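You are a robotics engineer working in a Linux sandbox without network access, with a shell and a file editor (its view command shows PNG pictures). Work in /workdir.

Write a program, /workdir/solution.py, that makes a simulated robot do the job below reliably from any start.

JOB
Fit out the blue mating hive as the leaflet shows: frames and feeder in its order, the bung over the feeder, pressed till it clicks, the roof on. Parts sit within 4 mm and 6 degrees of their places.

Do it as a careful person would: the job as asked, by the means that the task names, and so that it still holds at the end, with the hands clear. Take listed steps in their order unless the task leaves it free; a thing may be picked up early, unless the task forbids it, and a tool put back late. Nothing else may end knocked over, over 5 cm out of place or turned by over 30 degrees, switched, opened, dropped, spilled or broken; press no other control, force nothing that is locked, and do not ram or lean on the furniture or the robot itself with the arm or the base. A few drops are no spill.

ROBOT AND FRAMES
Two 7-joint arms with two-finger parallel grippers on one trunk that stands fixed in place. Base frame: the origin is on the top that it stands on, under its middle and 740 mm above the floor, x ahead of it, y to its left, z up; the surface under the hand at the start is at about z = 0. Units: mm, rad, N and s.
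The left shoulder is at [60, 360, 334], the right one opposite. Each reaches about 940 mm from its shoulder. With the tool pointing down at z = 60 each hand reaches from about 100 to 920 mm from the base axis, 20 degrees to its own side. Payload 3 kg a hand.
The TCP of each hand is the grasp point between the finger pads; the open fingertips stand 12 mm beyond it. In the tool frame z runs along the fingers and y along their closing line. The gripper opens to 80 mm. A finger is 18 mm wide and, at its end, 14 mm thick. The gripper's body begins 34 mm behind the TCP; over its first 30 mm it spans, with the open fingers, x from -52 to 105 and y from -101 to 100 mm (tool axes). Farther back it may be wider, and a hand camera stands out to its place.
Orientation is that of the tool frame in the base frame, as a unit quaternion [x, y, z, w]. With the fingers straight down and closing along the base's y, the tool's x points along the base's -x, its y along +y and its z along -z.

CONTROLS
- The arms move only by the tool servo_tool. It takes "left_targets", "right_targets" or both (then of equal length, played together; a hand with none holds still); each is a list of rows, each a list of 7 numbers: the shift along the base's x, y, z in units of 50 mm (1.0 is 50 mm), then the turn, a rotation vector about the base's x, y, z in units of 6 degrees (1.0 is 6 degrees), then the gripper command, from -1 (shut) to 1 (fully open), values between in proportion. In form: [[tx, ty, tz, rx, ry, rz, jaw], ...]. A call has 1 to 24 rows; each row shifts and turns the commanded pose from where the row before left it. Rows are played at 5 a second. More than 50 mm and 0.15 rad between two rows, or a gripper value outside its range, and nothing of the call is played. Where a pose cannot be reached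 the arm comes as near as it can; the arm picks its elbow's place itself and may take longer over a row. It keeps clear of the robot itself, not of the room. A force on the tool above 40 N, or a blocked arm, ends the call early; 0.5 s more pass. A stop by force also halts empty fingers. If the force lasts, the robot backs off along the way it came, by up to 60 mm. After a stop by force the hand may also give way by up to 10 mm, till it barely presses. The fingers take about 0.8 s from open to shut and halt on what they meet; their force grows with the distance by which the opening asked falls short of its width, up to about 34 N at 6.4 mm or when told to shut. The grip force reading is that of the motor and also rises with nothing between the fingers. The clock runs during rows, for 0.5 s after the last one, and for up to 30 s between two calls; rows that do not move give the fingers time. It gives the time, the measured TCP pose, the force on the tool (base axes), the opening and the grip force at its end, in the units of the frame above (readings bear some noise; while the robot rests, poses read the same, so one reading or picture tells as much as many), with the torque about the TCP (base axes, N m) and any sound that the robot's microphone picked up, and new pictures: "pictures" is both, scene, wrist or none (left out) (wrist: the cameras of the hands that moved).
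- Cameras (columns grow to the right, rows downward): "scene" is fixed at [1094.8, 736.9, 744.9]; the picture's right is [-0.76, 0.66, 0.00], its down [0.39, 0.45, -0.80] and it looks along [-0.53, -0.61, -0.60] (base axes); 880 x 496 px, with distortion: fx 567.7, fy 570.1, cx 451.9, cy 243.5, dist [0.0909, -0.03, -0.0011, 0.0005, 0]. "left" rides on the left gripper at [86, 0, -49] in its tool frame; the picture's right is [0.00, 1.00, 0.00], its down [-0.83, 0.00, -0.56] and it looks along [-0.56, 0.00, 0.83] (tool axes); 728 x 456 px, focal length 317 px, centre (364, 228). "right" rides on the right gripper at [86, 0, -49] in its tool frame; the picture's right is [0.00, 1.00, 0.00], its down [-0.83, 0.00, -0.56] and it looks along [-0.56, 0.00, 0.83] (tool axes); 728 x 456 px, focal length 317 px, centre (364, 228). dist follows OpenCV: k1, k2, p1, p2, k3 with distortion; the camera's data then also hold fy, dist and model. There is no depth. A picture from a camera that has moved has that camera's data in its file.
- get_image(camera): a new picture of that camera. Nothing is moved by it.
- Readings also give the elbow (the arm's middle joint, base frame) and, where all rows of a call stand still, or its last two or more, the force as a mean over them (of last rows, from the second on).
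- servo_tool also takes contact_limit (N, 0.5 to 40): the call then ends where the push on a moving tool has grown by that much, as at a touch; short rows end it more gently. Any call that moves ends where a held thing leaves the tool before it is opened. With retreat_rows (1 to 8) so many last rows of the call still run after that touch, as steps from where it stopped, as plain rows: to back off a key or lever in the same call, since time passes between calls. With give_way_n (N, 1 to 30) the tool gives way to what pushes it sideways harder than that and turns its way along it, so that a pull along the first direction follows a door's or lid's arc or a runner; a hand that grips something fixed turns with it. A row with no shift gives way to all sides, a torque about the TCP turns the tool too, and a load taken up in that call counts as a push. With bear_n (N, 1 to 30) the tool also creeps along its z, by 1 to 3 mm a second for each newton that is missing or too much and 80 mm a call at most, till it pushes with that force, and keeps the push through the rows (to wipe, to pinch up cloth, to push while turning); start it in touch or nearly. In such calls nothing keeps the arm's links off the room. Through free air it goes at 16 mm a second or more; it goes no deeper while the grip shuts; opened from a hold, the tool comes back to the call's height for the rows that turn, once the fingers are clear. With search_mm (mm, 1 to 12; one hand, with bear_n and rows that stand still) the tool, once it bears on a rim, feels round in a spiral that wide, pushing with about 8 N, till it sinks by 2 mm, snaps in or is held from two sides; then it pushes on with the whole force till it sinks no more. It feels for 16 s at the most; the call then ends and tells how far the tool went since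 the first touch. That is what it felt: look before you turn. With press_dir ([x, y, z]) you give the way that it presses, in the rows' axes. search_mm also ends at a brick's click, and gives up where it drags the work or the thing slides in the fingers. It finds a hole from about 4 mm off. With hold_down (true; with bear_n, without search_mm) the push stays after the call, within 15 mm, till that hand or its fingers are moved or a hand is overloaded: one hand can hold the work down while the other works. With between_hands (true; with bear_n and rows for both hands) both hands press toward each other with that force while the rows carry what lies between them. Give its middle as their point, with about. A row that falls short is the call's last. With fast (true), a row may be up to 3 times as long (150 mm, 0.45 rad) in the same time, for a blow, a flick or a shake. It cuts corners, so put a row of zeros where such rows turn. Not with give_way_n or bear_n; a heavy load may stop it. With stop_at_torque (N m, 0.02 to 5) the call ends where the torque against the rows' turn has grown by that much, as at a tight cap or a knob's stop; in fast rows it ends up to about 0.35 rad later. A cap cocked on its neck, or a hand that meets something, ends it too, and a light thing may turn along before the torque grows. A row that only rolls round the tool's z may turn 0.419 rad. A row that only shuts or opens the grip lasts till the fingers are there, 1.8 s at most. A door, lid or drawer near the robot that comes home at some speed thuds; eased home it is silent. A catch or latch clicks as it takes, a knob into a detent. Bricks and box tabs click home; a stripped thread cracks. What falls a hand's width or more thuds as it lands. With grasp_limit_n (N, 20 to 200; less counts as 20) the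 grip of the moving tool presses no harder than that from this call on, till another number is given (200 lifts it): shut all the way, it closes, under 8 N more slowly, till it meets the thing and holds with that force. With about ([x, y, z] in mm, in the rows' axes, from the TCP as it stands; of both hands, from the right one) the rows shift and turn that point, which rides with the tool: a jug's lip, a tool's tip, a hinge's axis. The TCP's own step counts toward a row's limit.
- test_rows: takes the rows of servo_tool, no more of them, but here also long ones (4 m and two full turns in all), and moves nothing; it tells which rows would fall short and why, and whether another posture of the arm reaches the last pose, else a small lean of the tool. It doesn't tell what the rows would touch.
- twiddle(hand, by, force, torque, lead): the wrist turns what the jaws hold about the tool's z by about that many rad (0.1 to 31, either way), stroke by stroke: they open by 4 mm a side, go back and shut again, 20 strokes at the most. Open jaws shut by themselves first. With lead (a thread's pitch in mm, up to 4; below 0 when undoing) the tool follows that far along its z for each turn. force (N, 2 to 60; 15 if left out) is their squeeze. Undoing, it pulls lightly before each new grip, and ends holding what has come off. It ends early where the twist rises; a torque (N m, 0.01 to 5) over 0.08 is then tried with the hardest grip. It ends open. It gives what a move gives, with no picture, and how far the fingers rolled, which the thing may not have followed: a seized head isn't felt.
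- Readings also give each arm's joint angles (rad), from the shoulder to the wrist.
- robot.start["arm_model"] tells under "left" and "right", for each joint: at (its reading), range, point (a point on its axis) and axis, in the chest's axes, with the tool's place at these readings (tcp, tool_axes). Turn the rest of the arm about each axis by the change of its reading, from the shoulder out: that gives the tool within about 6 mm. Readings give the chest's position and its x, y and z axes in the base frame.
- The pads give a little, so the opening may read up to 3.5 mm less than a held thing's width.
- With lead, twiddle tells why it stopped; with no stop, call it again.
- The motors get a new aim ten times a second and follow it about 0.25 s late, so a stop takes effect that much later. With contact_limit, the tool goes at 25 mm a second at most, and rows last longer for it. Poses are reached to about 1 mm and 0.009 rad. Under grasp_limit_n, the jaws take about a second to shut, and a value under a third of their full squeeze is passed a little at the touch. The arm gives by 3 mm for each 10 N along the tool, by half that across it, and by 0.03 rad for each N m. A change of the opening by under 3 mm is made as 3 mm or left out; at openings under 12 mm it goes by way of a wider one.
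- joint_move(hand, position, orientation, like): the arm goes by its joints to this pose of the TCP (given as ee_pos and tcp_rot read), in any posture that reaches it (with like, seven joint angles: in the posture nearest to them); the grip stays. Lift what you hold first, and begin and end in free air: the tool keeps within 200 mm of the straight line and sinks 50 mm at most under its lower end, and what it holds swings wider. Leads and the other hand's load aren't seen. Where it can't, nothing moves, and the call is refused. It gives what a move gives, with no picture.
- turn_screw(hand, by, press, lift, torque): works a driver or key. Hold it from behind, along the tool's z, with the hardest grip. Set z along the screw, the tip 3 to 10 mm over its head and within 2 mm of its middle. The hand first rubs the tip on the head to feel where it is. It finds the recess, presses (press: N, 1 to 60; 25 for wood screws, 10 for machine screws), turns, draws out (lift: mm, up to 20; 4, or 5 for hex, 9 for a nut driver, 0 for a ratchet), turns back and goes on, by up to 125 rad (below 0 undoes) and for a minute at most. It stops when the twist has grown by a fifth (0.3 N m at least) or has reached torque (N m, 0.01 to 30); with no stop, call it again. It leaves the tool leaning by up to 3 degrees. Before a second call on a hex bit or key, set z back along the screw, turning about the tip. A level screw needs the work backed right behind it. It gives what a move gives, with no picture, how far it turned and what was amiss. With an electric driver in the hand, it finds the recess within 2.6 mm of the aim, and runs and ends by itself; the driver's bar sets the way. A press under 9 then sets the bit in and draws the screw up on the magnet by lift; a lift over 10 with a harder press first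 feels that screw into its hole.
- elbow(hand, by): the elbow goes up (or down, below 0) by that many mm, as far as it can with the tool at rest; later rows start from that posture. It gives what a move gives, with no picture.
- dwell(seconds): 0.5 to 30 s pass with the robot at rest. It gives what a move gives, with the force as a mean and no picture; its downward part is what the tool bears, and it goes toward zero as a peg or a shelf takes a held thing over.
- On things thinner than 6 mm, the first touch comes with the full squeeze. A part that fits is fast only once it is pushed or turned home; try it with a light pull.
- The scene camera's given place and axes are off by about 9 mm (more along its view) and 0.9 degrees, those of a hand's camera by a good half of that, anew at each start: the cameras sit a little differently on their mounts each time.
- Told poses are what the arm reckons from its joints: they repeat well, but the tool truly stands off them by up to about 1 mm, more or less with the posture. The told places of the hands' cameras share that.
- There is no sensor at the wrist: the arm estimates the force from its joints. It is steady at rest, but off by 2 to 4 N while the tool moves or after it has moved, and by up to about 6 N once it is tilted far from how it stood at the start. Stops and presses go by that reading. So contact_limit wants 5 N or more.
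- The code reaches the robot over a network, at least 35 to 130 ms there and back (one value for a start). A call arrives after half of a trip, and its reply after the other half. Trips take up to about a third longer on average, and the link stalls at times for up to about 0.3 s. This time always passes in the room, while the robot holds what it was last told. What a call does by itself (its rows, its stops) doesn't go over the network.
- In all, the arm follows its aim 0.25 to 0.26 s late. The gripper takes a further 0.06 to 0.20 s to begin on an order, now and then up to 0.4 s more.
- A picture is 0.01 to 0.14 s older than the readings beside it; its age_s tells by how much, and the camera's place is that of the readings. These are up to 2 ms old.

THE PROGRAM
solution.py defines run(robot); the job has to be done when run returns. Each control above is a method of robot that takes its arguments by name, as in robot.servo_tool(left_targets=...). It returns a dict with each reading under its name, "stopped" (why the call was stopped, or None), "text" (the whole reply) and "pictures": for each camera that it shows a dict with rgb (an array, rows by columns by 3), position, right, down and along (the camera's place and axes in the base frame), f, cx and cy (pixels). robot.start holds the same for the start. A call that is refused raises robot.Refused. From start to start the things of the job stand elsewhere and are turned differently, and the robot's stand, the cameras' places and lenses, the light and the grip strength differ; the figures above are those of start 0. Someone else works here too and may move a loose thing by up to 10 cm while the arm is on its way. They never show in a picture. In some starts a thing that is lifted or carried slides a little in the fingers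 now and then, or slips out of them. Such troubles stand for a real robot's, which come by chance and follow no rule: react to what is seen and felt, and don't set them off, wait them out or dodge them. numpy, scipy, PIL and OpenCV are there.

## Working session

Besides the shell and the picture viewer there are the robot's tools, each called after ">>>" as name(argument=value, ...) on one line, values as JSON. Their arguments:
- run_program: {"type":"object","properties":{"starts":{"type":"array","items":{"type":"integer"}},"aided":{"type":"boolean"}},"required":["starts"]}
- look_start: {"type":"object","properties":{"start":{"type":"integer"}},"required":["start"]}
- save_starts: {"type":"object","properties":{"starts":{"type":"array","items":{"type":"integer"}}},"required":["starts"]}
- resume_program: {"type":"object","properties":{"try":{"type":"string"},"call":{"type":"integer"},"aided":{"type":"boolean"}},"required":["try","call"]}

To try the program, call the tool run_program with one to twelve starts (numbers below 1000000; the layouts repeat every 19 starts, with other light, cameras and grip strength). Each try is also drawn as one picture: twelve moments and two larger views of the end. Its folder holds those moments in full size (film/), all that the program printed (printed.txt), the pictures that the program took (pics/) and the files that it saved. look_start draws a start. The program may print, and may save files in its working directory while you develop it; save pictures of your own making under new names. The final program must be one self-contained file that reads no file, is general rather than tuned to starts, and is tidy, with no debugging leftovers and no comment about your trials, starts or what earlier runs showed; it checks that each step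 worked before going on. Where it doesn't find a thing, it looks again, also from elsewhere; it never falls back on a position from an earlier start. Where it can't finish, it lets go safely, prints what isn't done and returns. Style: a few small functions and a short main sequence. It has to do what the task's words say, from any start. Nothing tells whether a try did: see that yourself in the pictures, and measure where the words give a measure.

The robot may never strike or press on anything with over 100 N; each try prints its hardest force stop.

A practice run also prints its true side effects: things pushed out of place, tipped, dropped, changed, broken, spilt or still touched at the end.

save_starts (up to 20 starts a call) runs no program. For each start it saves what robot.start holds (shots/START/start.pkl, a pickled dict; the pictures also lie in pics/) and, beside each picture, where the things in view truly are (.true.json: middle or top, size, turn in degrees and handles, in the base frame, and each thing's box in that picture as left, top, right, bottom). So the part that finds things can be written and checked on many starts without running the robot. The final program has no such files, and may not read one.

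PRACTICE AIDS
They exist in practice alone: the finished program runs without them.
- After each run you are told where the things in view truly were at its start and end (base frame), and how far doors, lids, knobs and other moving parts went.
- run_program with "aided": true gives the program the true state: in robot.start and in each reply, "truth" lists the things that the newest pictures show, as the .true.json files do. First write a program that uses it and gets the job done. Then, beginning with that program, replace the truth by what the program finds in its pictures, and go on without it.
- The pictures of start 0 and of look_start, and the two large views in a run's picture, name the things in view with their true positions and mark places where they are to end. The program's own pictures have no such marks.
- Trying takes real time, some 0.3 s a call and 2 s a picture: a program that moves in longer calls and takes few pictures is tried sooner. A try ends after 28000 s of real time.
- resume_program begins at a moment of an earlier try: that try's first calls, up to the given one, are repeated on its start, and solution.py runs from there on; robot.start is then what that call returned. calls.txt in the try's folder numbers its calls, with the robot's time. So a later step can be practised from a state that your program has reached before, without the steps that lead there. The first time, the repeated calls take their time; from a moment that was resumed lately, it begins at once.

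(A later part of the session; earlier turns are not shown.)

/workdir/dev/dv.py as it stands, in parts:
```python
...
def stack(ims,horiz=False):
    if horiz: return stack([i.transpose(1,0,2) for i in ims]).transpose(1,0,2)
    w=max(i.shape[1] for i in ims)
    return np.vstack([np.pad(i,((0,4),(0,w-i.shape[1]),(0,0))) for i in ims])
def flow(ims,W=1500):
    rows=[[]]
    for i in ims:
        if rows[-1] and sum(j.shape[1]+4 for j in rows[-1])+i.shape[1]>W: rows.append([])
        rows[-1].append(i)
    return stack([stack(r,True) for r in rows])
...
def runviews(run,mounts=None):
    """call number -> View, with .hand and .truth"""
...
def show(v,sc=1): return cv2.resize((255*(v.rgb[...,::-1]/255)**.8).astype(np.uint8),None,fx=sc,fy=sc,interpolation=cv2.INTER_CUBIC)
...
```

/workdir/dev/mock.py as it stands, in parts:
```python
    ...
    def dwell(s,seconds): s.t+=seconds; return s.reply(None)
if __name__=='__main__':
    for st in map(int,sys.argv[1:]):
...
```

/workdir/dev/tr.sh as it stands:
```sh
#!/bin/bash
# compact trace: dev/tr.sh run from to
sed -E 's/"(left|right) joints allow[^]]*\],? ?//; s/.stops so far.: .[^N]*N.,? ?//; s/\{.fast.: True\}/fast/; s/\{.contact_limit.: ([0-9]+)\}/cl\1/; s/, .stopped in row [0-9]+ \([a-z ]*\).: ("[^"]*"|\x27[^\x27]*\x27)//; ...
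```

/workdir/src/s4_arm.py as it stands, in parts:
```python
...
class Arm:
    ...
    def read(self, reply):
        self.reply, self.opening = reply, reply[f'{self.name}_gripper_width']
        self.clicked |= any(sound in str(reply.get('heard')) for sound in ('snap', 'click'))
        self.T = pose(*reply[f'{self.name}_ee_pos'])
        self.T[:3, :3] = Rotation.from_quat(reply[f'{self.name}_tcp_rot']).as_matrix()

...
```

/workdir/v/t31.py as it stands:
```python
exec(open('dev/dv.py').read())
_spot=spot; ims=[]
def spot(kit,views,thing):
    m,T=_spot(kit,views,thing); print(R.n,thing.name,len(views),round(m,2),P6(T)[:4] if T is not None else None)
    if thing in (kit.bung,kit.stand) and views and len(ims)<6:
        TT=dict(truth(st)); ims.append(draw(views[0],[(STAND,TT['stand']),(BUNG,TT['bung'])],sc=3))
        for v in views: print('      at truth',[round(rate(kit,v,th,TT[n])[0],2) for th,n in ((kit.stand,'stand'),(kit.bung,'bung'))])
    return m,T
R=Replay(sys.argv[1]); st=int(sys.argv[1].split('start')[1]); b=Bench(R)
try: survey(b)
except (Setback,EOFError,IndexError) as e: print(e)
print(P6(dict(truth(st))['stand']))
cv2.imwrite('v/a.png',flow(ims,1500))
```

```bash
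cd /workdir; export OMP_NUM_THREADS=1; python3 v/t31.py 009_start22 | grep -v -e frame -e crown -e slide | cut -c1-100; cp v/a.png v/b.png; python3 v/t31.py 009_start26 | grep -v -e frame -e crown -e slide | cut -c1-100; python3 -c "
exec(open('dev/dv.py').read()); cv2.imwrite('v/a.png',stack([cv2.imread('v/b.png'),cv2.imread('v/a.png')]))"
```

```text
4 hive body 2 0.77 [395.4 226.3 -11.6  89.6]
18 stand 2 0.83 [508.5 -34.7   0.7  11.1]
      at truth [np.float64(0.83), np.float64(0.68)]
      at truth [np.float64(0.83), np.float64(0.62)]
18 entrance block 2 0.89 [598.1 287.6  10.4  90.1]
18 queen cage 2 0.73 [621.  -25.4  10.8  70.2]
20 queen cage 1 0.77 [621.8 -26.3  10.3  68.2]
20 bung 2 0.68 [459.  -44.6  20.7   2. ]
      at truth [np.float64(0.83), np.float64(0.68)]
      at truth [np.float64(0.83), np.float64(0.62)]
22 bung 1 0.49 [458.8 -45.7  21.6  11.1]
      at truth [np.float64(0.85), np.float64(0.61)]
24 bung 1 0.63 [458.9 -45.1  21.3   9.7]
      at truth [np.float64(0.84), np.float64(0.64)]
26 bung 1 0.5 [459.7 -43.9  21.7  11.2]
      at truth [np.float64(0.83), np.float64(0.41)]
28 bung 1 0.34 [305.1 597.7  20.9  -0. ]
      at truth [np.float64(0.35), np.float64(0.0)]
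31 bung 1 0.72 [459.2 -45.8  21.   11.7]
34 bung 1 0.5 [457.8 -43.4  21.6  11.2]
36 bung 1 0.63 [458.7 -44.3  20.9  -1.2]
38 bung 1 0.41 [458.5 -42.9  21.7  11.1]
40 bung 1 0.3 [278.4 203.9  21.2   0.1]
43 bung 1 0.72 [458.6 -46.   21.2  11.5]
46 bung 1 0.44 [457.7 -43.6  21.8  11.2]
the bung is not to be seen
[507.1 -35.5   0.   11.    0.    0. ]
4 hive body 2 0.81 [387.7 215.2  11.8  91.2]
18 stand 2 0.89 [535.4 -71.5  -0.2 -10.1]
      at truth [np.float64(0.77), np.float64(0.69)]
      at truth [np.float64(0.88), np.float64(0.69)]
18 entrance block 2 0.89 [ 676.   275.8    9.8 -125.4]
20 queen cage 2 0.94 [ 636.9 -108.4   10.9   88.3]
20 bung 2 0.68 [485.5 -62.4  20.3 -10.5]
      at truth [np.float64(0.77), np.float64(0.69)]
      at truth [np.float64(0.88), np.float64(0.69)]
23 bung 1 0.51 [484.4 -61.   20.8 -10.1]
      at truth [np.float64(0.78), np.float64(0.48)]
26 bung 1 0.66 [485.3 -62.4  21.1  -0.7]
      at truth [np.float64(0.88), np.float64(0.66)]
29 bung 1 0.39 [486.3 -59.2  20.9  -0.1]
      at truth [np.float64(0.75), np.float64(0.39)]
32 bung 1 0.35 [379.8 377.3  21.1   0.7]
      at truth [np.float64(0.0), np.float64(0.0)]
35 bung 1 0.65 [487.3 -60.7  20.7   0. ]
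37 bung 1 0.42 [486.9 -61.1  20.5 -10.1]
40 bung 1 0.65 [485.9 -62.7  20.6 -11.2]
43 bung 1 0.52 [484.2 -61.   20.6 -10.3]
46 bung 1 0.18 [403.9 378.   21.    0.1]
49 bung 1 0.61 [486.9 -61.5  20.5 -10. ]
51 bung 1 0.46 [484.5 -60.5  21.3   0. ]
the bung is not to be seen
[536.2 -69.7   0.  -10.    0.    0. ]
```

View /workdir/v/a.png

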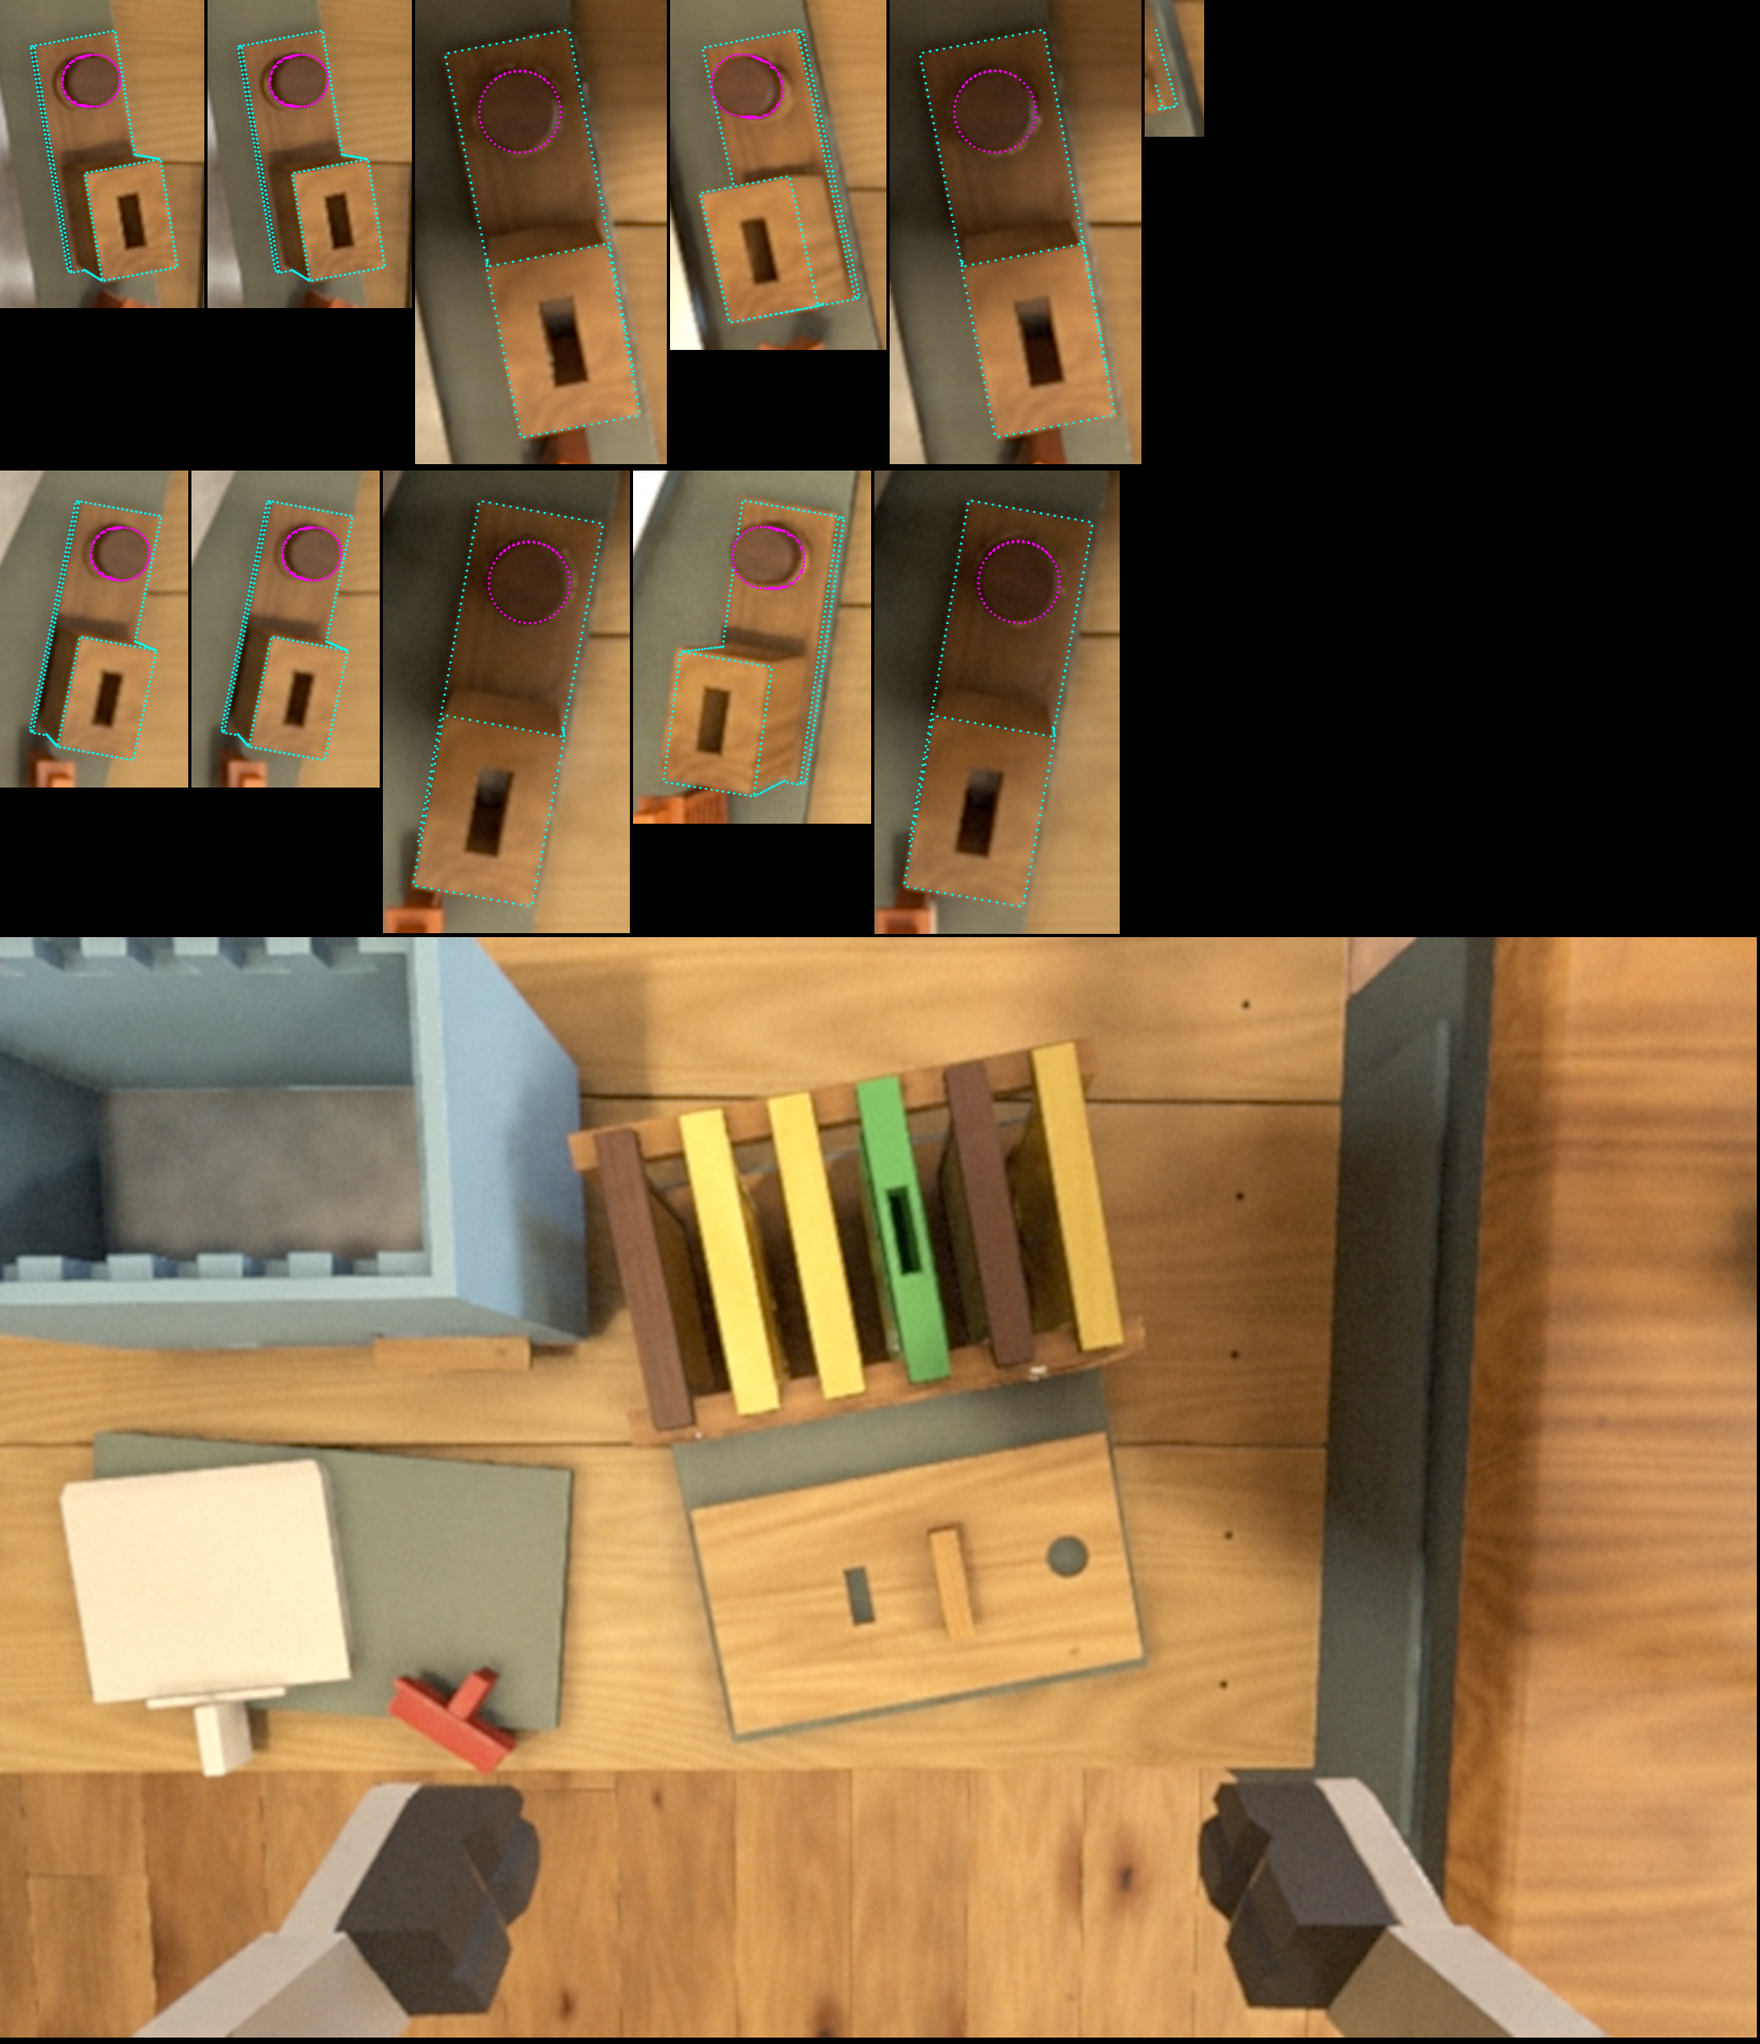

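```bash
cd /workdir; export OMP_NUM_THREADS=1; cat > dev/marg.py <<'E'
import sys,glob,re,collections
S=collections.defaultdict(list)
for f in sorted(sum((glob.glob(f'/workdir/runs/{r}*/trace.txt') for r in sys.argv[1:]),[])):
    part='survey'; grp=[]
    def flush():
        if not grp: return
        who=grp[0][0]; pairs=[grp[i:i+2] for i in range(0,len(grp)-1,2)]
        a,b=max(pairs,key=lambda p:p[0][1]+(p[1][1] if who=='line_up' else 0)); S[part,who].append(a[1])
        if b[2]>=30: S[part,who+'_host'].append(b[1])
        grp.clear()
    for l in open(f):
        if l.startswith(('#','===')): flush()
        if l.startswith('==='): part=' '.join(l.split()[2:-3])
        m=re.match(r'\s+(line_up|seated) \w+ (\d+)/(\d+)',l)
        if m: grp.append((m[1],int(m[2])/(int(m[3])+5),int(m[3])))
        m=re.match(r'\s+put (take|refresh) ([a-z ]+) \[.*mark ([\d.]+)',l)
        if m: S[m[2],m[1]].append(float(m[3]))
    flush()
for p in dict.fromkeys(k[0] for k in S): print(f'{p:15}',' | '.join(f'{w} n{len(v)} {min(v):.2f}/{sorted(v)[len(v)//2]:.2f}' for (q,w),v in S.items() if q==p))
E
python3 dev/marg.py 009; W=160 dev/tr.sh 009_start31 82 104 | grep -v -e 'rel ' 
```

```text
floor slide     take n11 0.74/0.85 | line_up n18 0.78/0.84 | line_up_host n18 0.79/0.83 | seated n6 0.70/0.88 | seated_host n6 0.92/0.96
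entrance block  take n12 0.50/0.92 | line_up n15 0.33/0.86 | line_up_host n15 0.71/0.91 | seated n10 0.36/0.49 | seated_host n10 0.84/0.90
yellow frame    take n12 0.90/0.95 | line_up n25 0.79/0.92 | line_up_host n25 0.72/0.86 | seated n12 0.86/0.94 | seated_host n12 0.86/0.91
brown frame     take n9 0.84/0.90 | line_up n16 0.63/0.88 | line_up_host n16 0.83/0.89 | seated n8 0.82/0.88 | seated_host n8 0.80/0.91
frame feeder    take n4 0.93/0.95 | line_up n8 0.69/0.85 | line_up_host n8 0.76/0.90 | seated n4 0.89/0.93 | seated_host n4 0.89/0.92
crown board     take n4 0.91/0.93 | line_up n9 0.74/0.82 | line_up_host n9 0.55/0.89 | seated n4 0.80/0.92 | seated_host n4 0.88/0.94 | refresh n7 0.92/0.98
queen cage      take n4 0.85/0.89 | line_up n9 0.85/0.91 | line_up_host n9 0.71/0.79 | seated n4 0.72/0.82 | seated_host n4 0.75/0.85
bung            take n4 0.81/0.86 | line_up n8 0.71/0.78 | line_up_host n8 0.61/0.82 | seated n4 0.90/0.92 | seated_host n4 0.77/0.88
hive body       refresh n13 0.91/0.98 | take n1 0.96/0.96
roof            take n4 0.93/0.95 | line_up n8 0.88/0.91 | seated n4 0.93/0.95
#82 t147 push_home>fingers l1 [535.2 300.7 54.9 178.8 -28.7 0.1] F [-1.4 -0.1 0] w 0 
#83 t150 push_home>feel l11 cl12 [518.1 298.4 64.1 179 -27.7 -0.2] F [4.2 2.8 3.9] w 0 
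#84 t151 push_home>move l2 [525.5 297.5 61.3 178.8 -27.8 -0.1] F [-2.2 0.8 1.1] w 0 
#85 t153 push_home>move l4 [525 297.2 121.8 178.8 -27.8 -0.1] F [-1.2 0.3 -0.5] w 0 
#86 push_home>seated PIC left
 seated red 43/82 [476.3 299.4 44.3 88.4 -0.2 0] moved [-0.2 -1.2 0 0 -0.4 -0.4]
 seated blue 198/225 [395.1 231.2 -0.2 89.1 0.2 0] moved [0.2 0.5 0.1 0 0 0.3]
 seated red 35/66 [486 298.9 42.9 88.8 0.2 0] moved [-0.5 1.1 -1.5 0 0 0.1]
 seated blue 204/226 [395.2 231.2 0 89 0.1 0] moved [0.2 0.4 0.2 0 0 0.3]
#87 t155 push_home>travel l6 fast [525.6 299.2 61.9 178.7 -28.1 0.3] F [-1.7 0.1 1.4] w 0 
#88 t156 push_home>fingers l1 [525.5 299.3 62.1 178.7 -28 0.3] F [-1.7 0.1 1.4] w 0 
#89 t158 push_home>feel l6 cl12 [518.1 300.3 64.1 178.7 -27.8 0.4] F [0.4 -0.6 3.1] w 0 {'stopped': "r6 TOUCH"}
#90 t159 push_home>move l2 [527.4 300.5 61.6 178.7 -27.8 0.4] F [-3 0.1 0.8] w 0 
#91 t160 push_home>move l3 [527.4 300.3 122 179 -28.2 0.1] F [-1.9 0.1 -1.7] w 0 
#92 push_home>seated PIC left
 seated red 38/91 [476 298.9 43.6 86.6 0 -0.1] moved [-1.3 -1.8 -0.8 -0.1 -0.1 -2.5]
 seated blue 197/228 [395 231.2 -0.2 89.2 0.2 0] moved [0 0.1 0 0 0 0.2]
 seated red 42/99 [485.8 299.1 44.6 86.3 0.5 0.1] moved [-1 0.4 0.2 0.1 0.3 -2.7]
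 seated blue 211/236 [395.2 231.2 -0.2 89.2 0.1 0] moved [0 -0.1 0 0 0 0.1]
#93 t162 push_home>travel l6 fast [534.9 299.1 61.7 178.8 -27.8 0.4] F [-2.1 0.1 2] w 0 
#94 t163 push_home>fingers l1 [534.9 299.2 61.8 178.8 -27.8 0.4] F [-2.1 0.2 2] w 0 
#95 t166 push_home>feel l11 cl12 [518.2 300.6 64.2 179.2 -28 0.2] F [3.1 -0.5 3.9] w 0 {'stopped': "r11 TOUCH"}
#96 t167 push_home>move l2 [526.8 300.1 61.8 179.4 -28.1 0.2] F [-2.1 -0.5 0.5] w 0 
#97 t168 push_home>move l4 [526.9 300.5 121.7 179.4 -28.1 0.2] F [-0.4 -0.5 -2] w 0 
#98 push_home>seated PIC left
 seated red 37/81 [476.1 300.7 44.5 89 0.2 0.1] moved [0.3 -2 0 0.1 0 -0.2]
 seated blue 199/225 [395 231.2 -0.2 89.3 0.1 0] moved [0.1 0.1 0 0 0 0.1]
 seated red 33/104 [486.7 299.1 44.1 85 0.5 0] moved [-1.1 -0.6 -0.4 0 0.4 -4.2]
 seated blue 214/231 [395.1 231.2 -0.1 89.2 0.1 0] moved [0 0 0 0 0 0]
#99 t170 push_home>travel l6 fast [525 299.5 61.8 179.4 -28.1 0.2] F [-1.1 1.3 1.8] w 0 
#100 t171 push_home>fingers l1 [525 299.6 61.9 179.4 -28.1 0.2] F [-1.1 1.3 1.7] w 0 
#101 t173 push_home>feel l6 cl12 [513.9 300.2 62.1 179.3 -28.1 0.1] F [0 -0.3 -0.5] w 0 
#102 t174 push_home>move l2 [524.1 300.2 62 179 -27.8 -0.3] F [-2.6 0.8 0.9] w 0 
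#103 t176 push_home>move l4 [523.8 300.3 122.5 179 -27.7 -0.3] F [-0.8 -0.1 0] w 0 
#104 push_home>seated PIC left
 seated red 38/83 [476.1 299.8 44.3 89.1 0.2 0.1] moved [-0.6 -2.1 -0.2 0.1 0.1 -0.2]
 seated blue 189/220 [395.1 231.5 -0.3 89.2 0.1 0] moved [0.3 -0.1 -0.1 0 0 -0.1]
 seated red 41/93 [487.2 300.6 43.8 87.2 0 0] moved [0.3 -1.2 -0.6 0 -0.1 -2.1]
 seated blue 198/223 [395.3 231.5 -0.1 89.1 0.1 0] moved [0.2 -0.2 0.1 0 0 -0.1]
```

```bash
cd /workdir; export OMP_NUM_THREADS=1; W=160 dev/tr.sh 009_start31 66 82 | grep -v -e 'rel '; cat > v/t32.py <<'E'
exec(open('dev/dv.py').read())
def sheet(run,ns,crop=None,sc=1):
    V=runviews(run); ims=[]
    for n in ns:
        im=show(V[n],sc)
        if crop: im=im[crop[2]*sc:crop[3]*sc,crop[0]*sc:crop[1]*sc].copy()
        cv2.putText(im,str(n),(4,16),0,.6,(0,255,0),2); ims.append(im)
        print(n,[(t['name'][:8],t['centre'],t['yaw'],t['tilt']) for t in V[n].truth or [] if any(w in t['name'] for w in WANT)])
    return ims
if __name__=='__main__':
    WANT=sys.argv[3].split(',') if len(sys.argv)>3 else []
    cv2.imwrite('v/a.png',flow(sheet(sys.argv[1],[int(n) for n in sys.argv[2].split(',')],eval(sys.argv[4]) if len(sys.argv)>4 else None),1500))
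E
grep PIC runs/009_start31/trace.txt | tail -9 | cut -c1-40 | tr '\n' ';'
```

```text
#66 push_home>seated PIC left
 seated white 71/71 [473.2 229.7 20.6 89 0 -0.6] moved [0.1 -0.3 -0.9 -0.6 0 0.1]
 seated blue 297/305 [395 231.3 0.2 89 0 0] moved [0.2 -0.1 0 0 0 0]
 seated white 63/81 [485 229.5 20 88.8 -0.1 0.3] moved [0.2 -0.1 -1.4 0.2 -0.1 -0.1]
 seated blue 247/260 [395 231.3 0.3 89 0 0] moved [0.2 -0.1 0.1 0 0 0]
=== 1 entrance block from call 66
#67 t131 take>travel l9 fast [644.7 439 95.4 -180 -27.9 -0.1] F [-0.9 0 1.4] w 31.9 
#68 take PIC left
 put take entrance block [624.4 438.3 18.1 89.9 0 0] mark 0.93
#69 t132 take>move l2 [645.2 437.5 70.4 -180 -27.9 -0.1] F [-1.8 0.7 0.7] w 31.9 
#70 t134 take>feel l8 cl9 [644.9 438.1 34.9 179.8 -28.1 0.3] F [-1.6 -0.5 1.8] w 31.9 
#71 t136 take>fingers l1 [644.9 438.2 35 179.8 -28.1 0.3] F [-1.4 -0.3 2.1] w 11.3 
#72 t137 take l3 [645.9 438.5 58.5 179.8 -28.1 0.3] F [-1.5 0.4 1.1] w 11.3 
#73 t139 insert>travel l9 [543.5 298.4 66.4 179.1 -27.9 0] F [-0.5 0.1 10] w 10.8 
#74 insert>line_up PIC left
 line_up red 21/67 [522.3 298.7 50 89.1 0 0.1] moved [0 0.7 0.6 0.3 0 0]
 line_up blue 118/142 [395.9 231.2 0.1 88.5 0 0] moved [-0.1 -0.9 -0.2 0 0 -0.5]
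 line_up red 24/55 [522.6 298.8 48.9 89.1 0 1.1] moved [0.1 0.4 -0.5 1.3 0 0.1]
 line_up blue 123/146 [395.3 230.8 -0.2 88.9 0.2 0] moved [-0.5 -0.4 -0.4 0 0.2 -0.2]
#75 t141 insert>move l3 [526.6 298.8 67.9 178.7 -25.9 0.1] F [6.4 2.3 26] w 10.8 
#76 insert>line_up PIC left
 line_up red 20/55 [505.8 299.3 50.1 88.8 0.1 -0.7] moved [0 0.6 0.4 0.1 0 0]
 line_up blue 121/165 [395.5 231.4 -0.4 88.6 0.2 0] moved [0.7 -0.1 -0.2 0 0 -0.2]
 line_up red 17/54 [505.6 299.4 51.4 88.7 0 -0.5] moved [0.1 0.7 1.7 0.4 -0.1 0]
 line_up blue 118/173 [395.3 231.5 -0.3 88.8 0.1 -0.1] moved [0.7 0.1 -0.1 -0.1 -0.2 0]
#77 t142 insert>move l2 [514.5 298.5 60.7 178.6 -27.2 0.3] F [-2.3 0.2 27.1] w 11.3 
#78 t144 insert>feel l4 cl9 [510.6 298.5 59.6 178 -26.6 0.6] F [1.3 -0.1 20.6] w 11.3 
#79 insert>line_up PIC left
 line_up red 18/49 [489.4 299.1 42.4 88.3 0.5 0] moved [0 0.2 0.4 0.1 0 0]
 line_up blue 109/147 [395.6 231 -0.3 88.8 0.2 0] moved [-0.5 -0.2 0.1 0 0 0.1]
 line_up red 15/48 [491 299 42.7 88.3 0.5 0] moved [0 -1.4 0.6 0.1 0 0]
 line_up blue 113/148 [395.5 231.4 -0.1 88.9 0 0] moved [0 0 0.2 0 -0.2 0.3]
#80 t145 push_home>release>fingers l1 [510.2 298.1 59.4 177.9 -26.6 0.7] F [0.4 -0.2 0.9] w 32.2 
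#81 t146 push_home>move l2 [535.3 300.7 55.4 178.8 -28.6 0.1] F [-1 -0.2 -0.2] w 32.2 
#82 t147 push_home>fingers l1 [535.2 300.7 54.9 178.8 -28.7 0.1] F [-1.4 -0.1 0] w 0 
#74 insert>line_up PIC left;#76 insert>line_up PIC left;#79 insert>line_up PIC left;#86 push_home>seated PIC left;#92 push_home>seated PIC left;#98 push_home>seated PIC left;#104 push_home>seated PIC left;#110 push_home>seated PIC left;#116 push_home>seated PIC left;
```

```bash
cd /workdir; export OMP_NUM_THREADS=1; python3 v/t32.py 009_start31 74,79,86,116 block | cut -c1-150
```

```text
74 [('entrance', [534.0, 299.0, 35.0], 89.0, 55)]
79 [('entrance', [516.0, 298.0, 34.0], 89.0, 95)]
86 [('entrance', [511.0, 298.0, 32.0], 89.0, 126)]
116 [('entrance', [517.0, 296.0, 29.0], 89.0, 139)]
```

View /workdir/v/a.png

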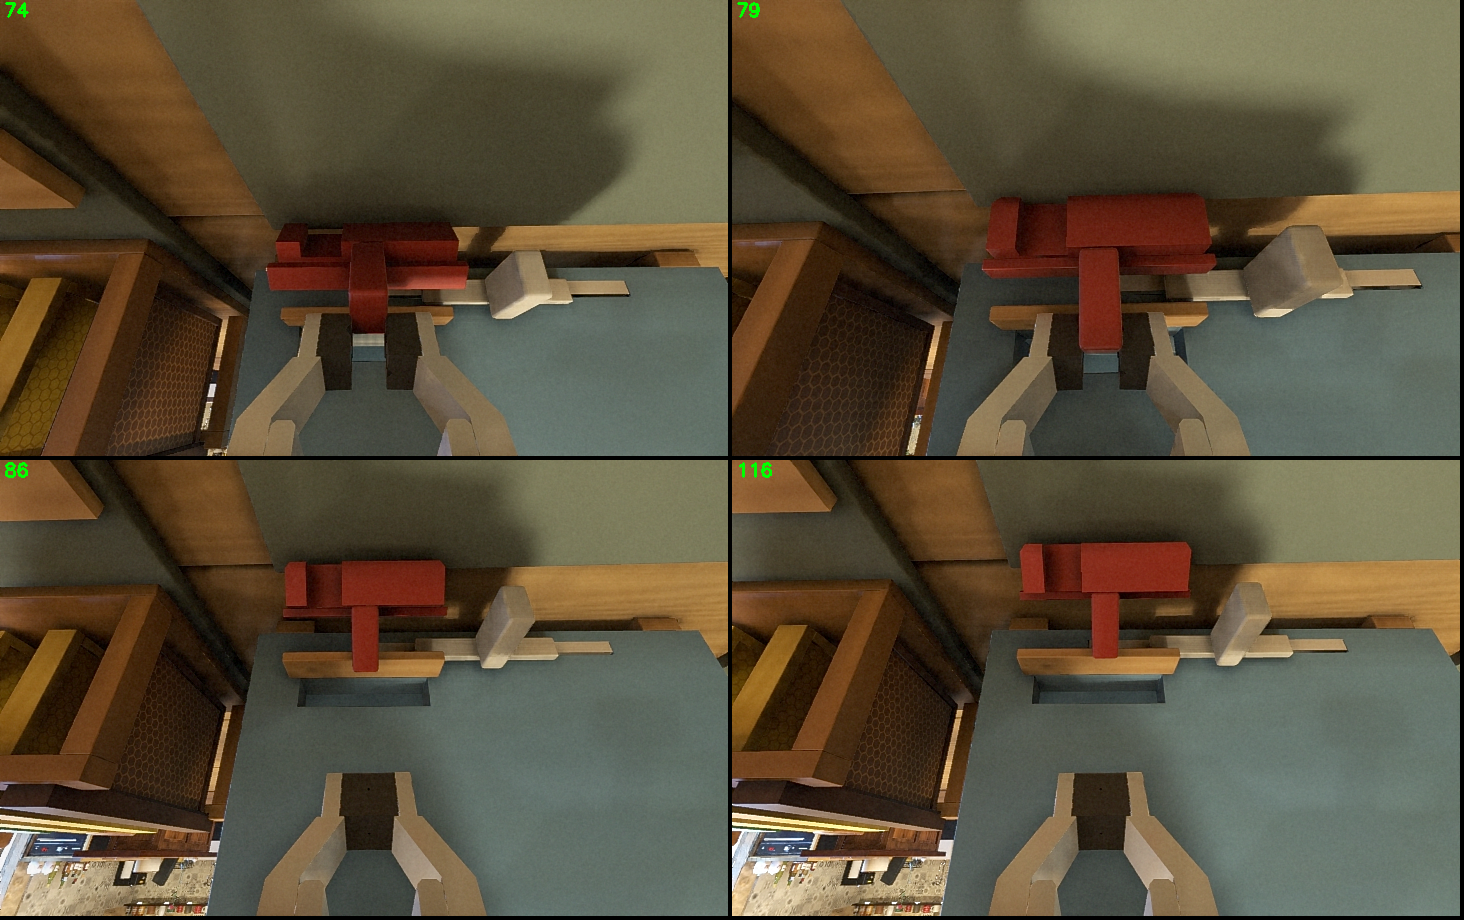

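```bash
cd /workdir && wc -l src/*.py && cat src/s1_geom.py src/s2_parts.py
```

```text
  162 src/s1_geom.py
  147 src/s2_parts.py
  219 src/s3_see.py
  114 src/s4_arm.py
  465 src/s5_job.py
 1107 total
"""Fits out the mating hive: floor slide, entrance block, frames, crown board, queen cage, bung, roof.

Things are found by fitting models of their edges to the hand cameras' pictures. A held part is lined
up with its place in one picture that shows both. Poses are 4 x 4 matrices; units are mm and degrees.
"""
from contextlib import suppress
from dataclasses import dataclass
from functools import cache
from itertools import chain, product

import cv2
import numpy as np
from scipy.spatial import ConvexHull
from scipy.spatial.transform import Rotation

inv = np.linalg.inv
norm = np.linalg.norm


class Setback(Exception):
    """A step did not work."""


# ---------------------------------------------------------------- poses

def pose(x=0., y=0., z=0., yaw=0., pitch=0., roll=0.):
    T = np.eye(4)
    T[:3, :3] = Rotation.from_euler('ZYX', [yaw, pitch, roll], degrees=True).as_matrix()
    T[:3, 3] = x, y, z
    return T


def twist(step):
    """The pose for a shift and a rotation vector."""
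    T = np.eye(4)
    T[:3, :3] = cv2.Rodrigues(np.radians(step[3:]))[0]
    T[:3, 3] = step[:3]
    return T


def step_between(A, B):
    """The shift and the rotation vector, in the base's axes, that lead from pose A to pose B."""
    turn = Rotation.from_matrix(B[:3, :3] @ A[:3, :3].T)
    return np.r_[B[:3, 3] - A[:3, 3], turn.as_rotvec(degrees=True)]


def close(A, B, distance, angle):
    step = step_between(A, B)
    return norm(step[:3]) <= distance and norm(step[3:]) <= angle


def apply(T, points):
    return np.asarray(points, float) @ T[:3, :3].T + T[:3, 3]


def heading(T):
    return np.degrees(np.arctan2(T[1, 0], T[0, 0]))


def wrap(angle):
    return (angle + 180) % 360 - 180


def raised(T, height):
    return pose(z=height) @ T


DOWN = pose(pitch=180)


def tool(x, y, z, yaw=0., lean=0., roll=0.):
    """A tool pose. At yaw 0 the camera is on the robot's side; a lean above 0 lifts the camera."""
    return pose(x, y, z, yaw, lean, roll) @ DOWN


def tool_angles(T):
    return Rotation.from_matrix((T @ DOWN)[:3, :3]).as_euler('ZYX', degrees=True)


# ---------------------------------------------------------------- shapes

XY, XZ, YZ = (0, 1, 2), (0, 2, 1), (1, 2, 0)


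def prism(outline, low, high, axes=XY):
    corners = np.zeros((2, len(outline), 3))
    corners[:, :, axes[:2]] = outline
    corners[:, :, axes[2]] = [[low], [high]]
    return corners


def rectangle(x0, x1, y0, y1):
    return [(x0, y0), (x1, y0), (x1, y1), (x0, y1)]


def circle(x, radius):
    return [(x + radius * np.cos(a), radius * np.sin(a)) for a in np.arange(24) * np.pi / 12]


def tongue(half, length, cut_x, cut_y):
    """Outline of a plate whose leading corners are cut off."""
    right = [(half, 0), (half, length - cut_y), (half - cut_x, length)]
    return right + [(-x, y) for x, y in right[::-1]]


def box(x0, x1, y0, y1, z0, z1):
    return prism(rectangle(x0, x1, y0, y1), z0, z1)


def loop(outline, level, axes=XY):
    ring = prism(outline, level, level, axes)[0]
    return list(zip(ring, np.roll(ring, -1, 0)))


class Shape:
    """Convex solids, whose edges count where they form the outline, and lines that count on a face.

    Cores are solids that have no edges to look for.
    """

    def __init__(self, solids, lines=(), colour=None, spacing=4., cores=()):
        self.colour = colour
        bodies = [s.reshape(-1, 3) for s in [*solids, *cores]]
        self.corners = np.concatenate(bodies)
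        self.middle = (self.corners.min(0) + self.corners.max(0)) / 2
        self.radius = norm(self.corners[:, :2], axis=1).max()
        self.planes = [np.unique(ConvexHull(b).equations.round(6), axis=0) for b in bodies]
        edges = [(a, b, True) for a, b in lines]
        for low, high in solids:
            for starts, ends in ((low, np.roll(low, -1, 0)), (high, np.roll(high, -1, 0)), (low, high)):
                edges += [(a, b, False) for a, b in zip(starts, ends)]
        samples = []
        for a, b, marked in edges:
            a, way = np.array(a, float), np.subtract(b, a)
            count = max(1, int(norm(way) / spacing))
            samples += [(a + way * (k + .5) / count, way / norm(way), marked) for k in range(count)]
        self.points, self.tangents, self.marked = map(np.array, zip(*samples))

    def entry(self, T, eye, targets):
        """How far along each ray from eye (0) to its target (1) the shape begins; inf for a miss."""
        back = inv(T)
        eye = apply(back, eye)
        rays = apply(back, targets) - eye
        first = np.full(len(rays), np.inf)
        for planes in self.planes:
            slope = planes[:, :3] @ rays.T + 1e-12
            cross = -(planes[:, :3] @ eye + planes[:, 3])[:, None] / slope
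            enter = np.where(slope < 0, cross, 0).max(0)
            leave = np.where(slope > 0, cross, np.inf).min(0)
            first = np.minimum(first, np.where(enter < leave, enter, np.inf))
        return first

    def tops(self, points):
        """The height of the shape over these points; -inf beside it."""
        return 1e6 * (1 - self.entry(np.eye(4), [0, 0, 1e6], points * [1, 1, 0]))

    def gap(self, T, points):
        """The least distance, up to 30, of the points from the shape and from the room beneath it."""
        local = apply(inv(T), points)
        near = (local < self.corners.max(0) + 30).all(1) & (local[:, :2] > self.corners.min(0)[:2] - 30).all(1)
        sides = [p[p[:, 2] > -.5] for p in self.planes]
        return min((p[:, :3] @ local[near].T + p[:, 3:]).max(0).min(initial=30) for p in sides)


def hive_shape():
    walls = [box(-134, 134, -78, -69.3, 12, 157), box(-134, 134, 69.3, 78, 12, 157),
             box(-134, -124.8, -78, 78, 12, 157), box(124.8, 134, -78, 78, 12, 157)]
    lining = [box(-134, 134, -78, -58, 12, 138), box(-134, 134, 58, 78, 12, 138), box(-134, 134, -78, 78, 12, 20),
              box(-134, -118, -78, 78, 12, 150), box(118, 134, -78, 78, 12, 150)]
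    rim = loop(rectangle(-134, 134, -78, 78), 157) + loop(rectangle(-124.8, 124.8, -69.3, 69.3), 157)
    notches = [((x + side, 58 * end, 149.5), (x + side, 67.5 * end, 149.5))
               for x, side, end in product(range(-90, 91, 36), (-9.5, 9.5), (-1, 1))]
    landing = rectangle(28.4, 112, -95.5, -78)
    front = (loop(rectangle(-76.2, 76.2, 20.2, 29.5), -78, XZ) + loop(rectangle(34.6, 105.8, 44, 61.6), -78, XZ)[1:]
             + loop(landing, 38) + loop(landing, 44))
    return Shape(walls + [prism(landing, 38, 44)], rim + notches + front, 'blue', 4, lining)


def frame_shape(colour, thickness):
    return Shape([box(-9, 9, -67, 67, -10, 0)], loop(rectangle(-9, 9, -67, 67), 0), colour, 3,
                 [box(-thickness / 2, thickness / 2, -53, 53, -94, -10)])


def crown_shape():
    lines = (loop(rectangle(-42.8, -29.2, -17.2, 17.2), 8) + loop(circle(90, 12.7), 8)
             + loop(rectangle(11.3, 25.8, -34, 34), 28) + loop(rectangle(-124, 124, -68.5, 68.5), 8))
    return Shape([box(-124, 124, -68.5, 68.5, 0, 8), box(11.3, 25.8, -34, 34, 8, 28)], lines, 'wood')


def roof_shape():
    gable = [(-92, 22), (92, 22), (92, 24), (0, 57), (-92, 24)]
    lines = (loop(rectangle(-60, 60, -7.7, 7.7), 78) + [((-146, 0, 57), (146, 0, 57))]
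             + loop(gable, -146, YZ)[2:4] + loop(gable, 146, YZ)[2:4] + loop(rectangle(-146, 146, -92, 92), 24)[::2])
    return Shape([prism(gable, -146, 146, YZ), box(-60, 60, -7.7, 7.7, 54, 78), box(-140, 140, -86, 86, 0, 22)],
                 lines, 'metal')


SLIDE = Shape([prism(tongue(75.5, 130, 3.4, 8), 0, 7.2), box(-40, 40, -5, 0, 0, 13), box(-6, 6, -46, -5, 0, 21.5)],
              colour='white', spacing=3)
BLOCK = Shape([prism(tongue(35, 19, 2.6, 3), 9.5, 13), prism(tongue(35, 16.6, 2.6, 1), 9.5, 16),
               box(-35, 10, 0, 18.5, 0, 9.5), box(26, 35, 0, 18.5, 0, 9.5), box(-38.8, 38.8, -4, 0, 9.5, 20),
               box(-6, 6, -28.8, -4, 0, 17.8)], colour='red', spacing=2)
CAGE = Shape([box(-6.5, 6.5, -17, 17, 0, 52.5), box(-11, 11, -22, 22, 52.5, 55.4), box(-6.2, 6.2, -16, 16, 55.4, 72)],
             colour='orange', spacing=2)
BUNG = Shape([prism(circle(0, 17), 8, 21)], colour='brown', spacing=2, cores=[prism(circle(0, 12.5), 0, 22)])
STAND = Shape([box(5, 75, -24, 24, 18, 66), box(-80, 80, -28, 28, 10, 18)],
              loop(rectangle(5, 75, -24, 24), 66) + loop(rectangle(-80, 80, -28, 28), 18), 'wood', 3)
RACK_BAY = Shape([box(-24, 24, -73, -54, -116, -6), box(-24, 24, 54, 73, -116, -6)])

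FINGER = Shape([box(-11, 11, -2, 17, -14, 14), prism([(3, -14), (17, -14), (33, -45), (3, -45)], -13, 13, YZ)])
HAND = Shape([box(-23, 23, -101, 101, -105, -34), box(-8, 8, -101, 101, -105, -34), box(-52, 32, -18, 18, -80, -42),
              box(70, 105, -15, 15, -85, -48), box(30, 70, -15, 15, -85, -60), box(-55, 55, -55, 55, -230, -105)],
             spacing=9)
WRIST = Shape([prism(circle(88, 55), -110, 110, XZ)], spacing=30)
FINGERTIP = Shape([box(-9, 9, 0, 14, -3, 12), box(-12, 12, 0, 29, -34, -22)], spacing=6)


# ---------------------------------------------------------------- things

@dataclass(eq=False)
class Thing:
    """Something on the table. Its pose T follows its parent, which is an arm, another thing or none."""
    name: str
    shape: Shape
    floor: float            # the height of its origin when it stands on its mat
    turn: int               # the turn after which it looks the same
    local = None
    parent = None

    @property
    def T(self):
        return self.local if self.parent is None else self.parent.T @ self.local

    def put(self, T, parent=None):
        self.parent, self.local = parent, T if parent is None else inv(parent.T) @ T

    def flat(self):
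        return pose(*self.T[:2, 3], self.floor, heading(self.T))


@dataclass(eq=False)
class Part(Thing):
    """A thing that is taken by a handle and fitted into its host."""
    tips: tuple             # where the fingertips go
    width: float            # of the handle
    opening: float          # of the fingers on their way to the handle
    host: Thing = None
    seat: np.ndarray = None
    depth: float = 0        # how far it goes into the host
    stops: tuple = ()       # two distances from the seat at which it is lined up
    way: tuple = (0, 0, 1)  # the way out of the host
    yaws: tuple = (90, -90)
    lean: float = None      # the only lean at which a hand can bring it to its seat
    short: float = 0        # the last of its way, which the fingertips push
    cants: tuple = (0,)     # sideways tilts of the hand that it follows when it is gripped
    home: np.ndarray = None

    def hold(self, yaw, lean):
        """The pose of the tool on the handle, in the part's axes."""
        length = 12 * np.cos(np.radians(lean)) + 9 * abs(np.sin(np.radians(lean)))
        return raised(tool(*self.tips, yaw, lean), length)

    def holds(self):
        return list(product(self.yaws, (0, 15, -15, 28)))

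    def seats(self):
        return [self.seat @ pose(yaw=yaw) for yaw in range(0, 360, max(self.turn, 60))]

    def outside(self, seat, distance):
        """Its pose at a distance before a seat."""
        return self.host.T @ pose(*np.multiply(self.way, distance)) @ seat

    def distance(self, seat):
        """How far it still has to go into its host."""
        return (apply(inv(self.host.T), self.T[:3, 3]) - seat[:3, 3]) @ self.way


class Kit:
    """The hive and its parts, as the leaflet shows them."""

    def __init__(self):
        hive = self.hive = Part('hive body', hive_shape(), 0, 180, (0, 68, 116), 20, 50, yaws=(0, 180))
        self.slide = Part('floor slide', SLIDE, 10, 360, (0, -35, 2.5), 12, 32, hive, pose(0, -78, 21.3),
                          130, (162, 139), (0, -1, 0), lean=-20, short=13)
        self.block = Part('entrance block', BLOCK, 10, 360, (0, -21, 2.5), 12, 32, hive, pose(70.2, -78, 44.8),
                          19, (48, 27), (0, -1, 0), lean=-28, short=13)
        self.frames = [Part('frame feeder' if colour == 'green' else f'{colour} frame',
                            frame_shape(colour, 24 if colour == 'green' else 16), 116, 180, (0, 0, -8), 18, 27,
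                            hive, pose(36 * k - 90, 0, 150), 8, (125, 24), cants=(0, 5, -5, 9, -9, 12, -12))
                       for k, colour in enumerate(('yellow', 'brown', 'brown', 'yellow', 'yellow', 'green'))]
        self.crown = Part('crown board', crown_shape(), 10, 360, (18.5, 0, 11), 14.5, 36, hive, pose(z=150),
                          7, (100, 18))
        self.cage = Part('queen cage', CAGE, 11, 180, (0, 0, 58), 12.4, 32, self.crown, pose(-36, 0, -44.5),
                         52.5, (90, 62))
        self.bung = Part('bung', BUNG, 21, 1, (0, 0, 10.5), 34, 52, self.crown, pose(90), 8, (50, 20),
                         yaws=range(0, 360, 30))
        self.roof = Part('roof', roof_shape(), 11, 180, (0, 0, 60), 15.5, 36, hive, pose(z=147), 12, (60, 25),
                         yaws=(0, 180))
        self.parts = [self.slide, self.block, *self.frames, self.crown, self.cage, self.bung, self.roof]
        self.stand = Thing('stand', STAND, 0, 360)
        self.things = [hive, *self.parts, self.stand]

    def placed(self, *but):
        """Shape and pose of all things whose place is known."""
        return [(t.shape, t.T) for t in self.things if t.local is not None and t not in but]

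    def room(self, points, *but):
        """How far the points keep from all things."""
        return min([30] + [shape.gap(T, points) for shape, T in self.placed(*but)])
```

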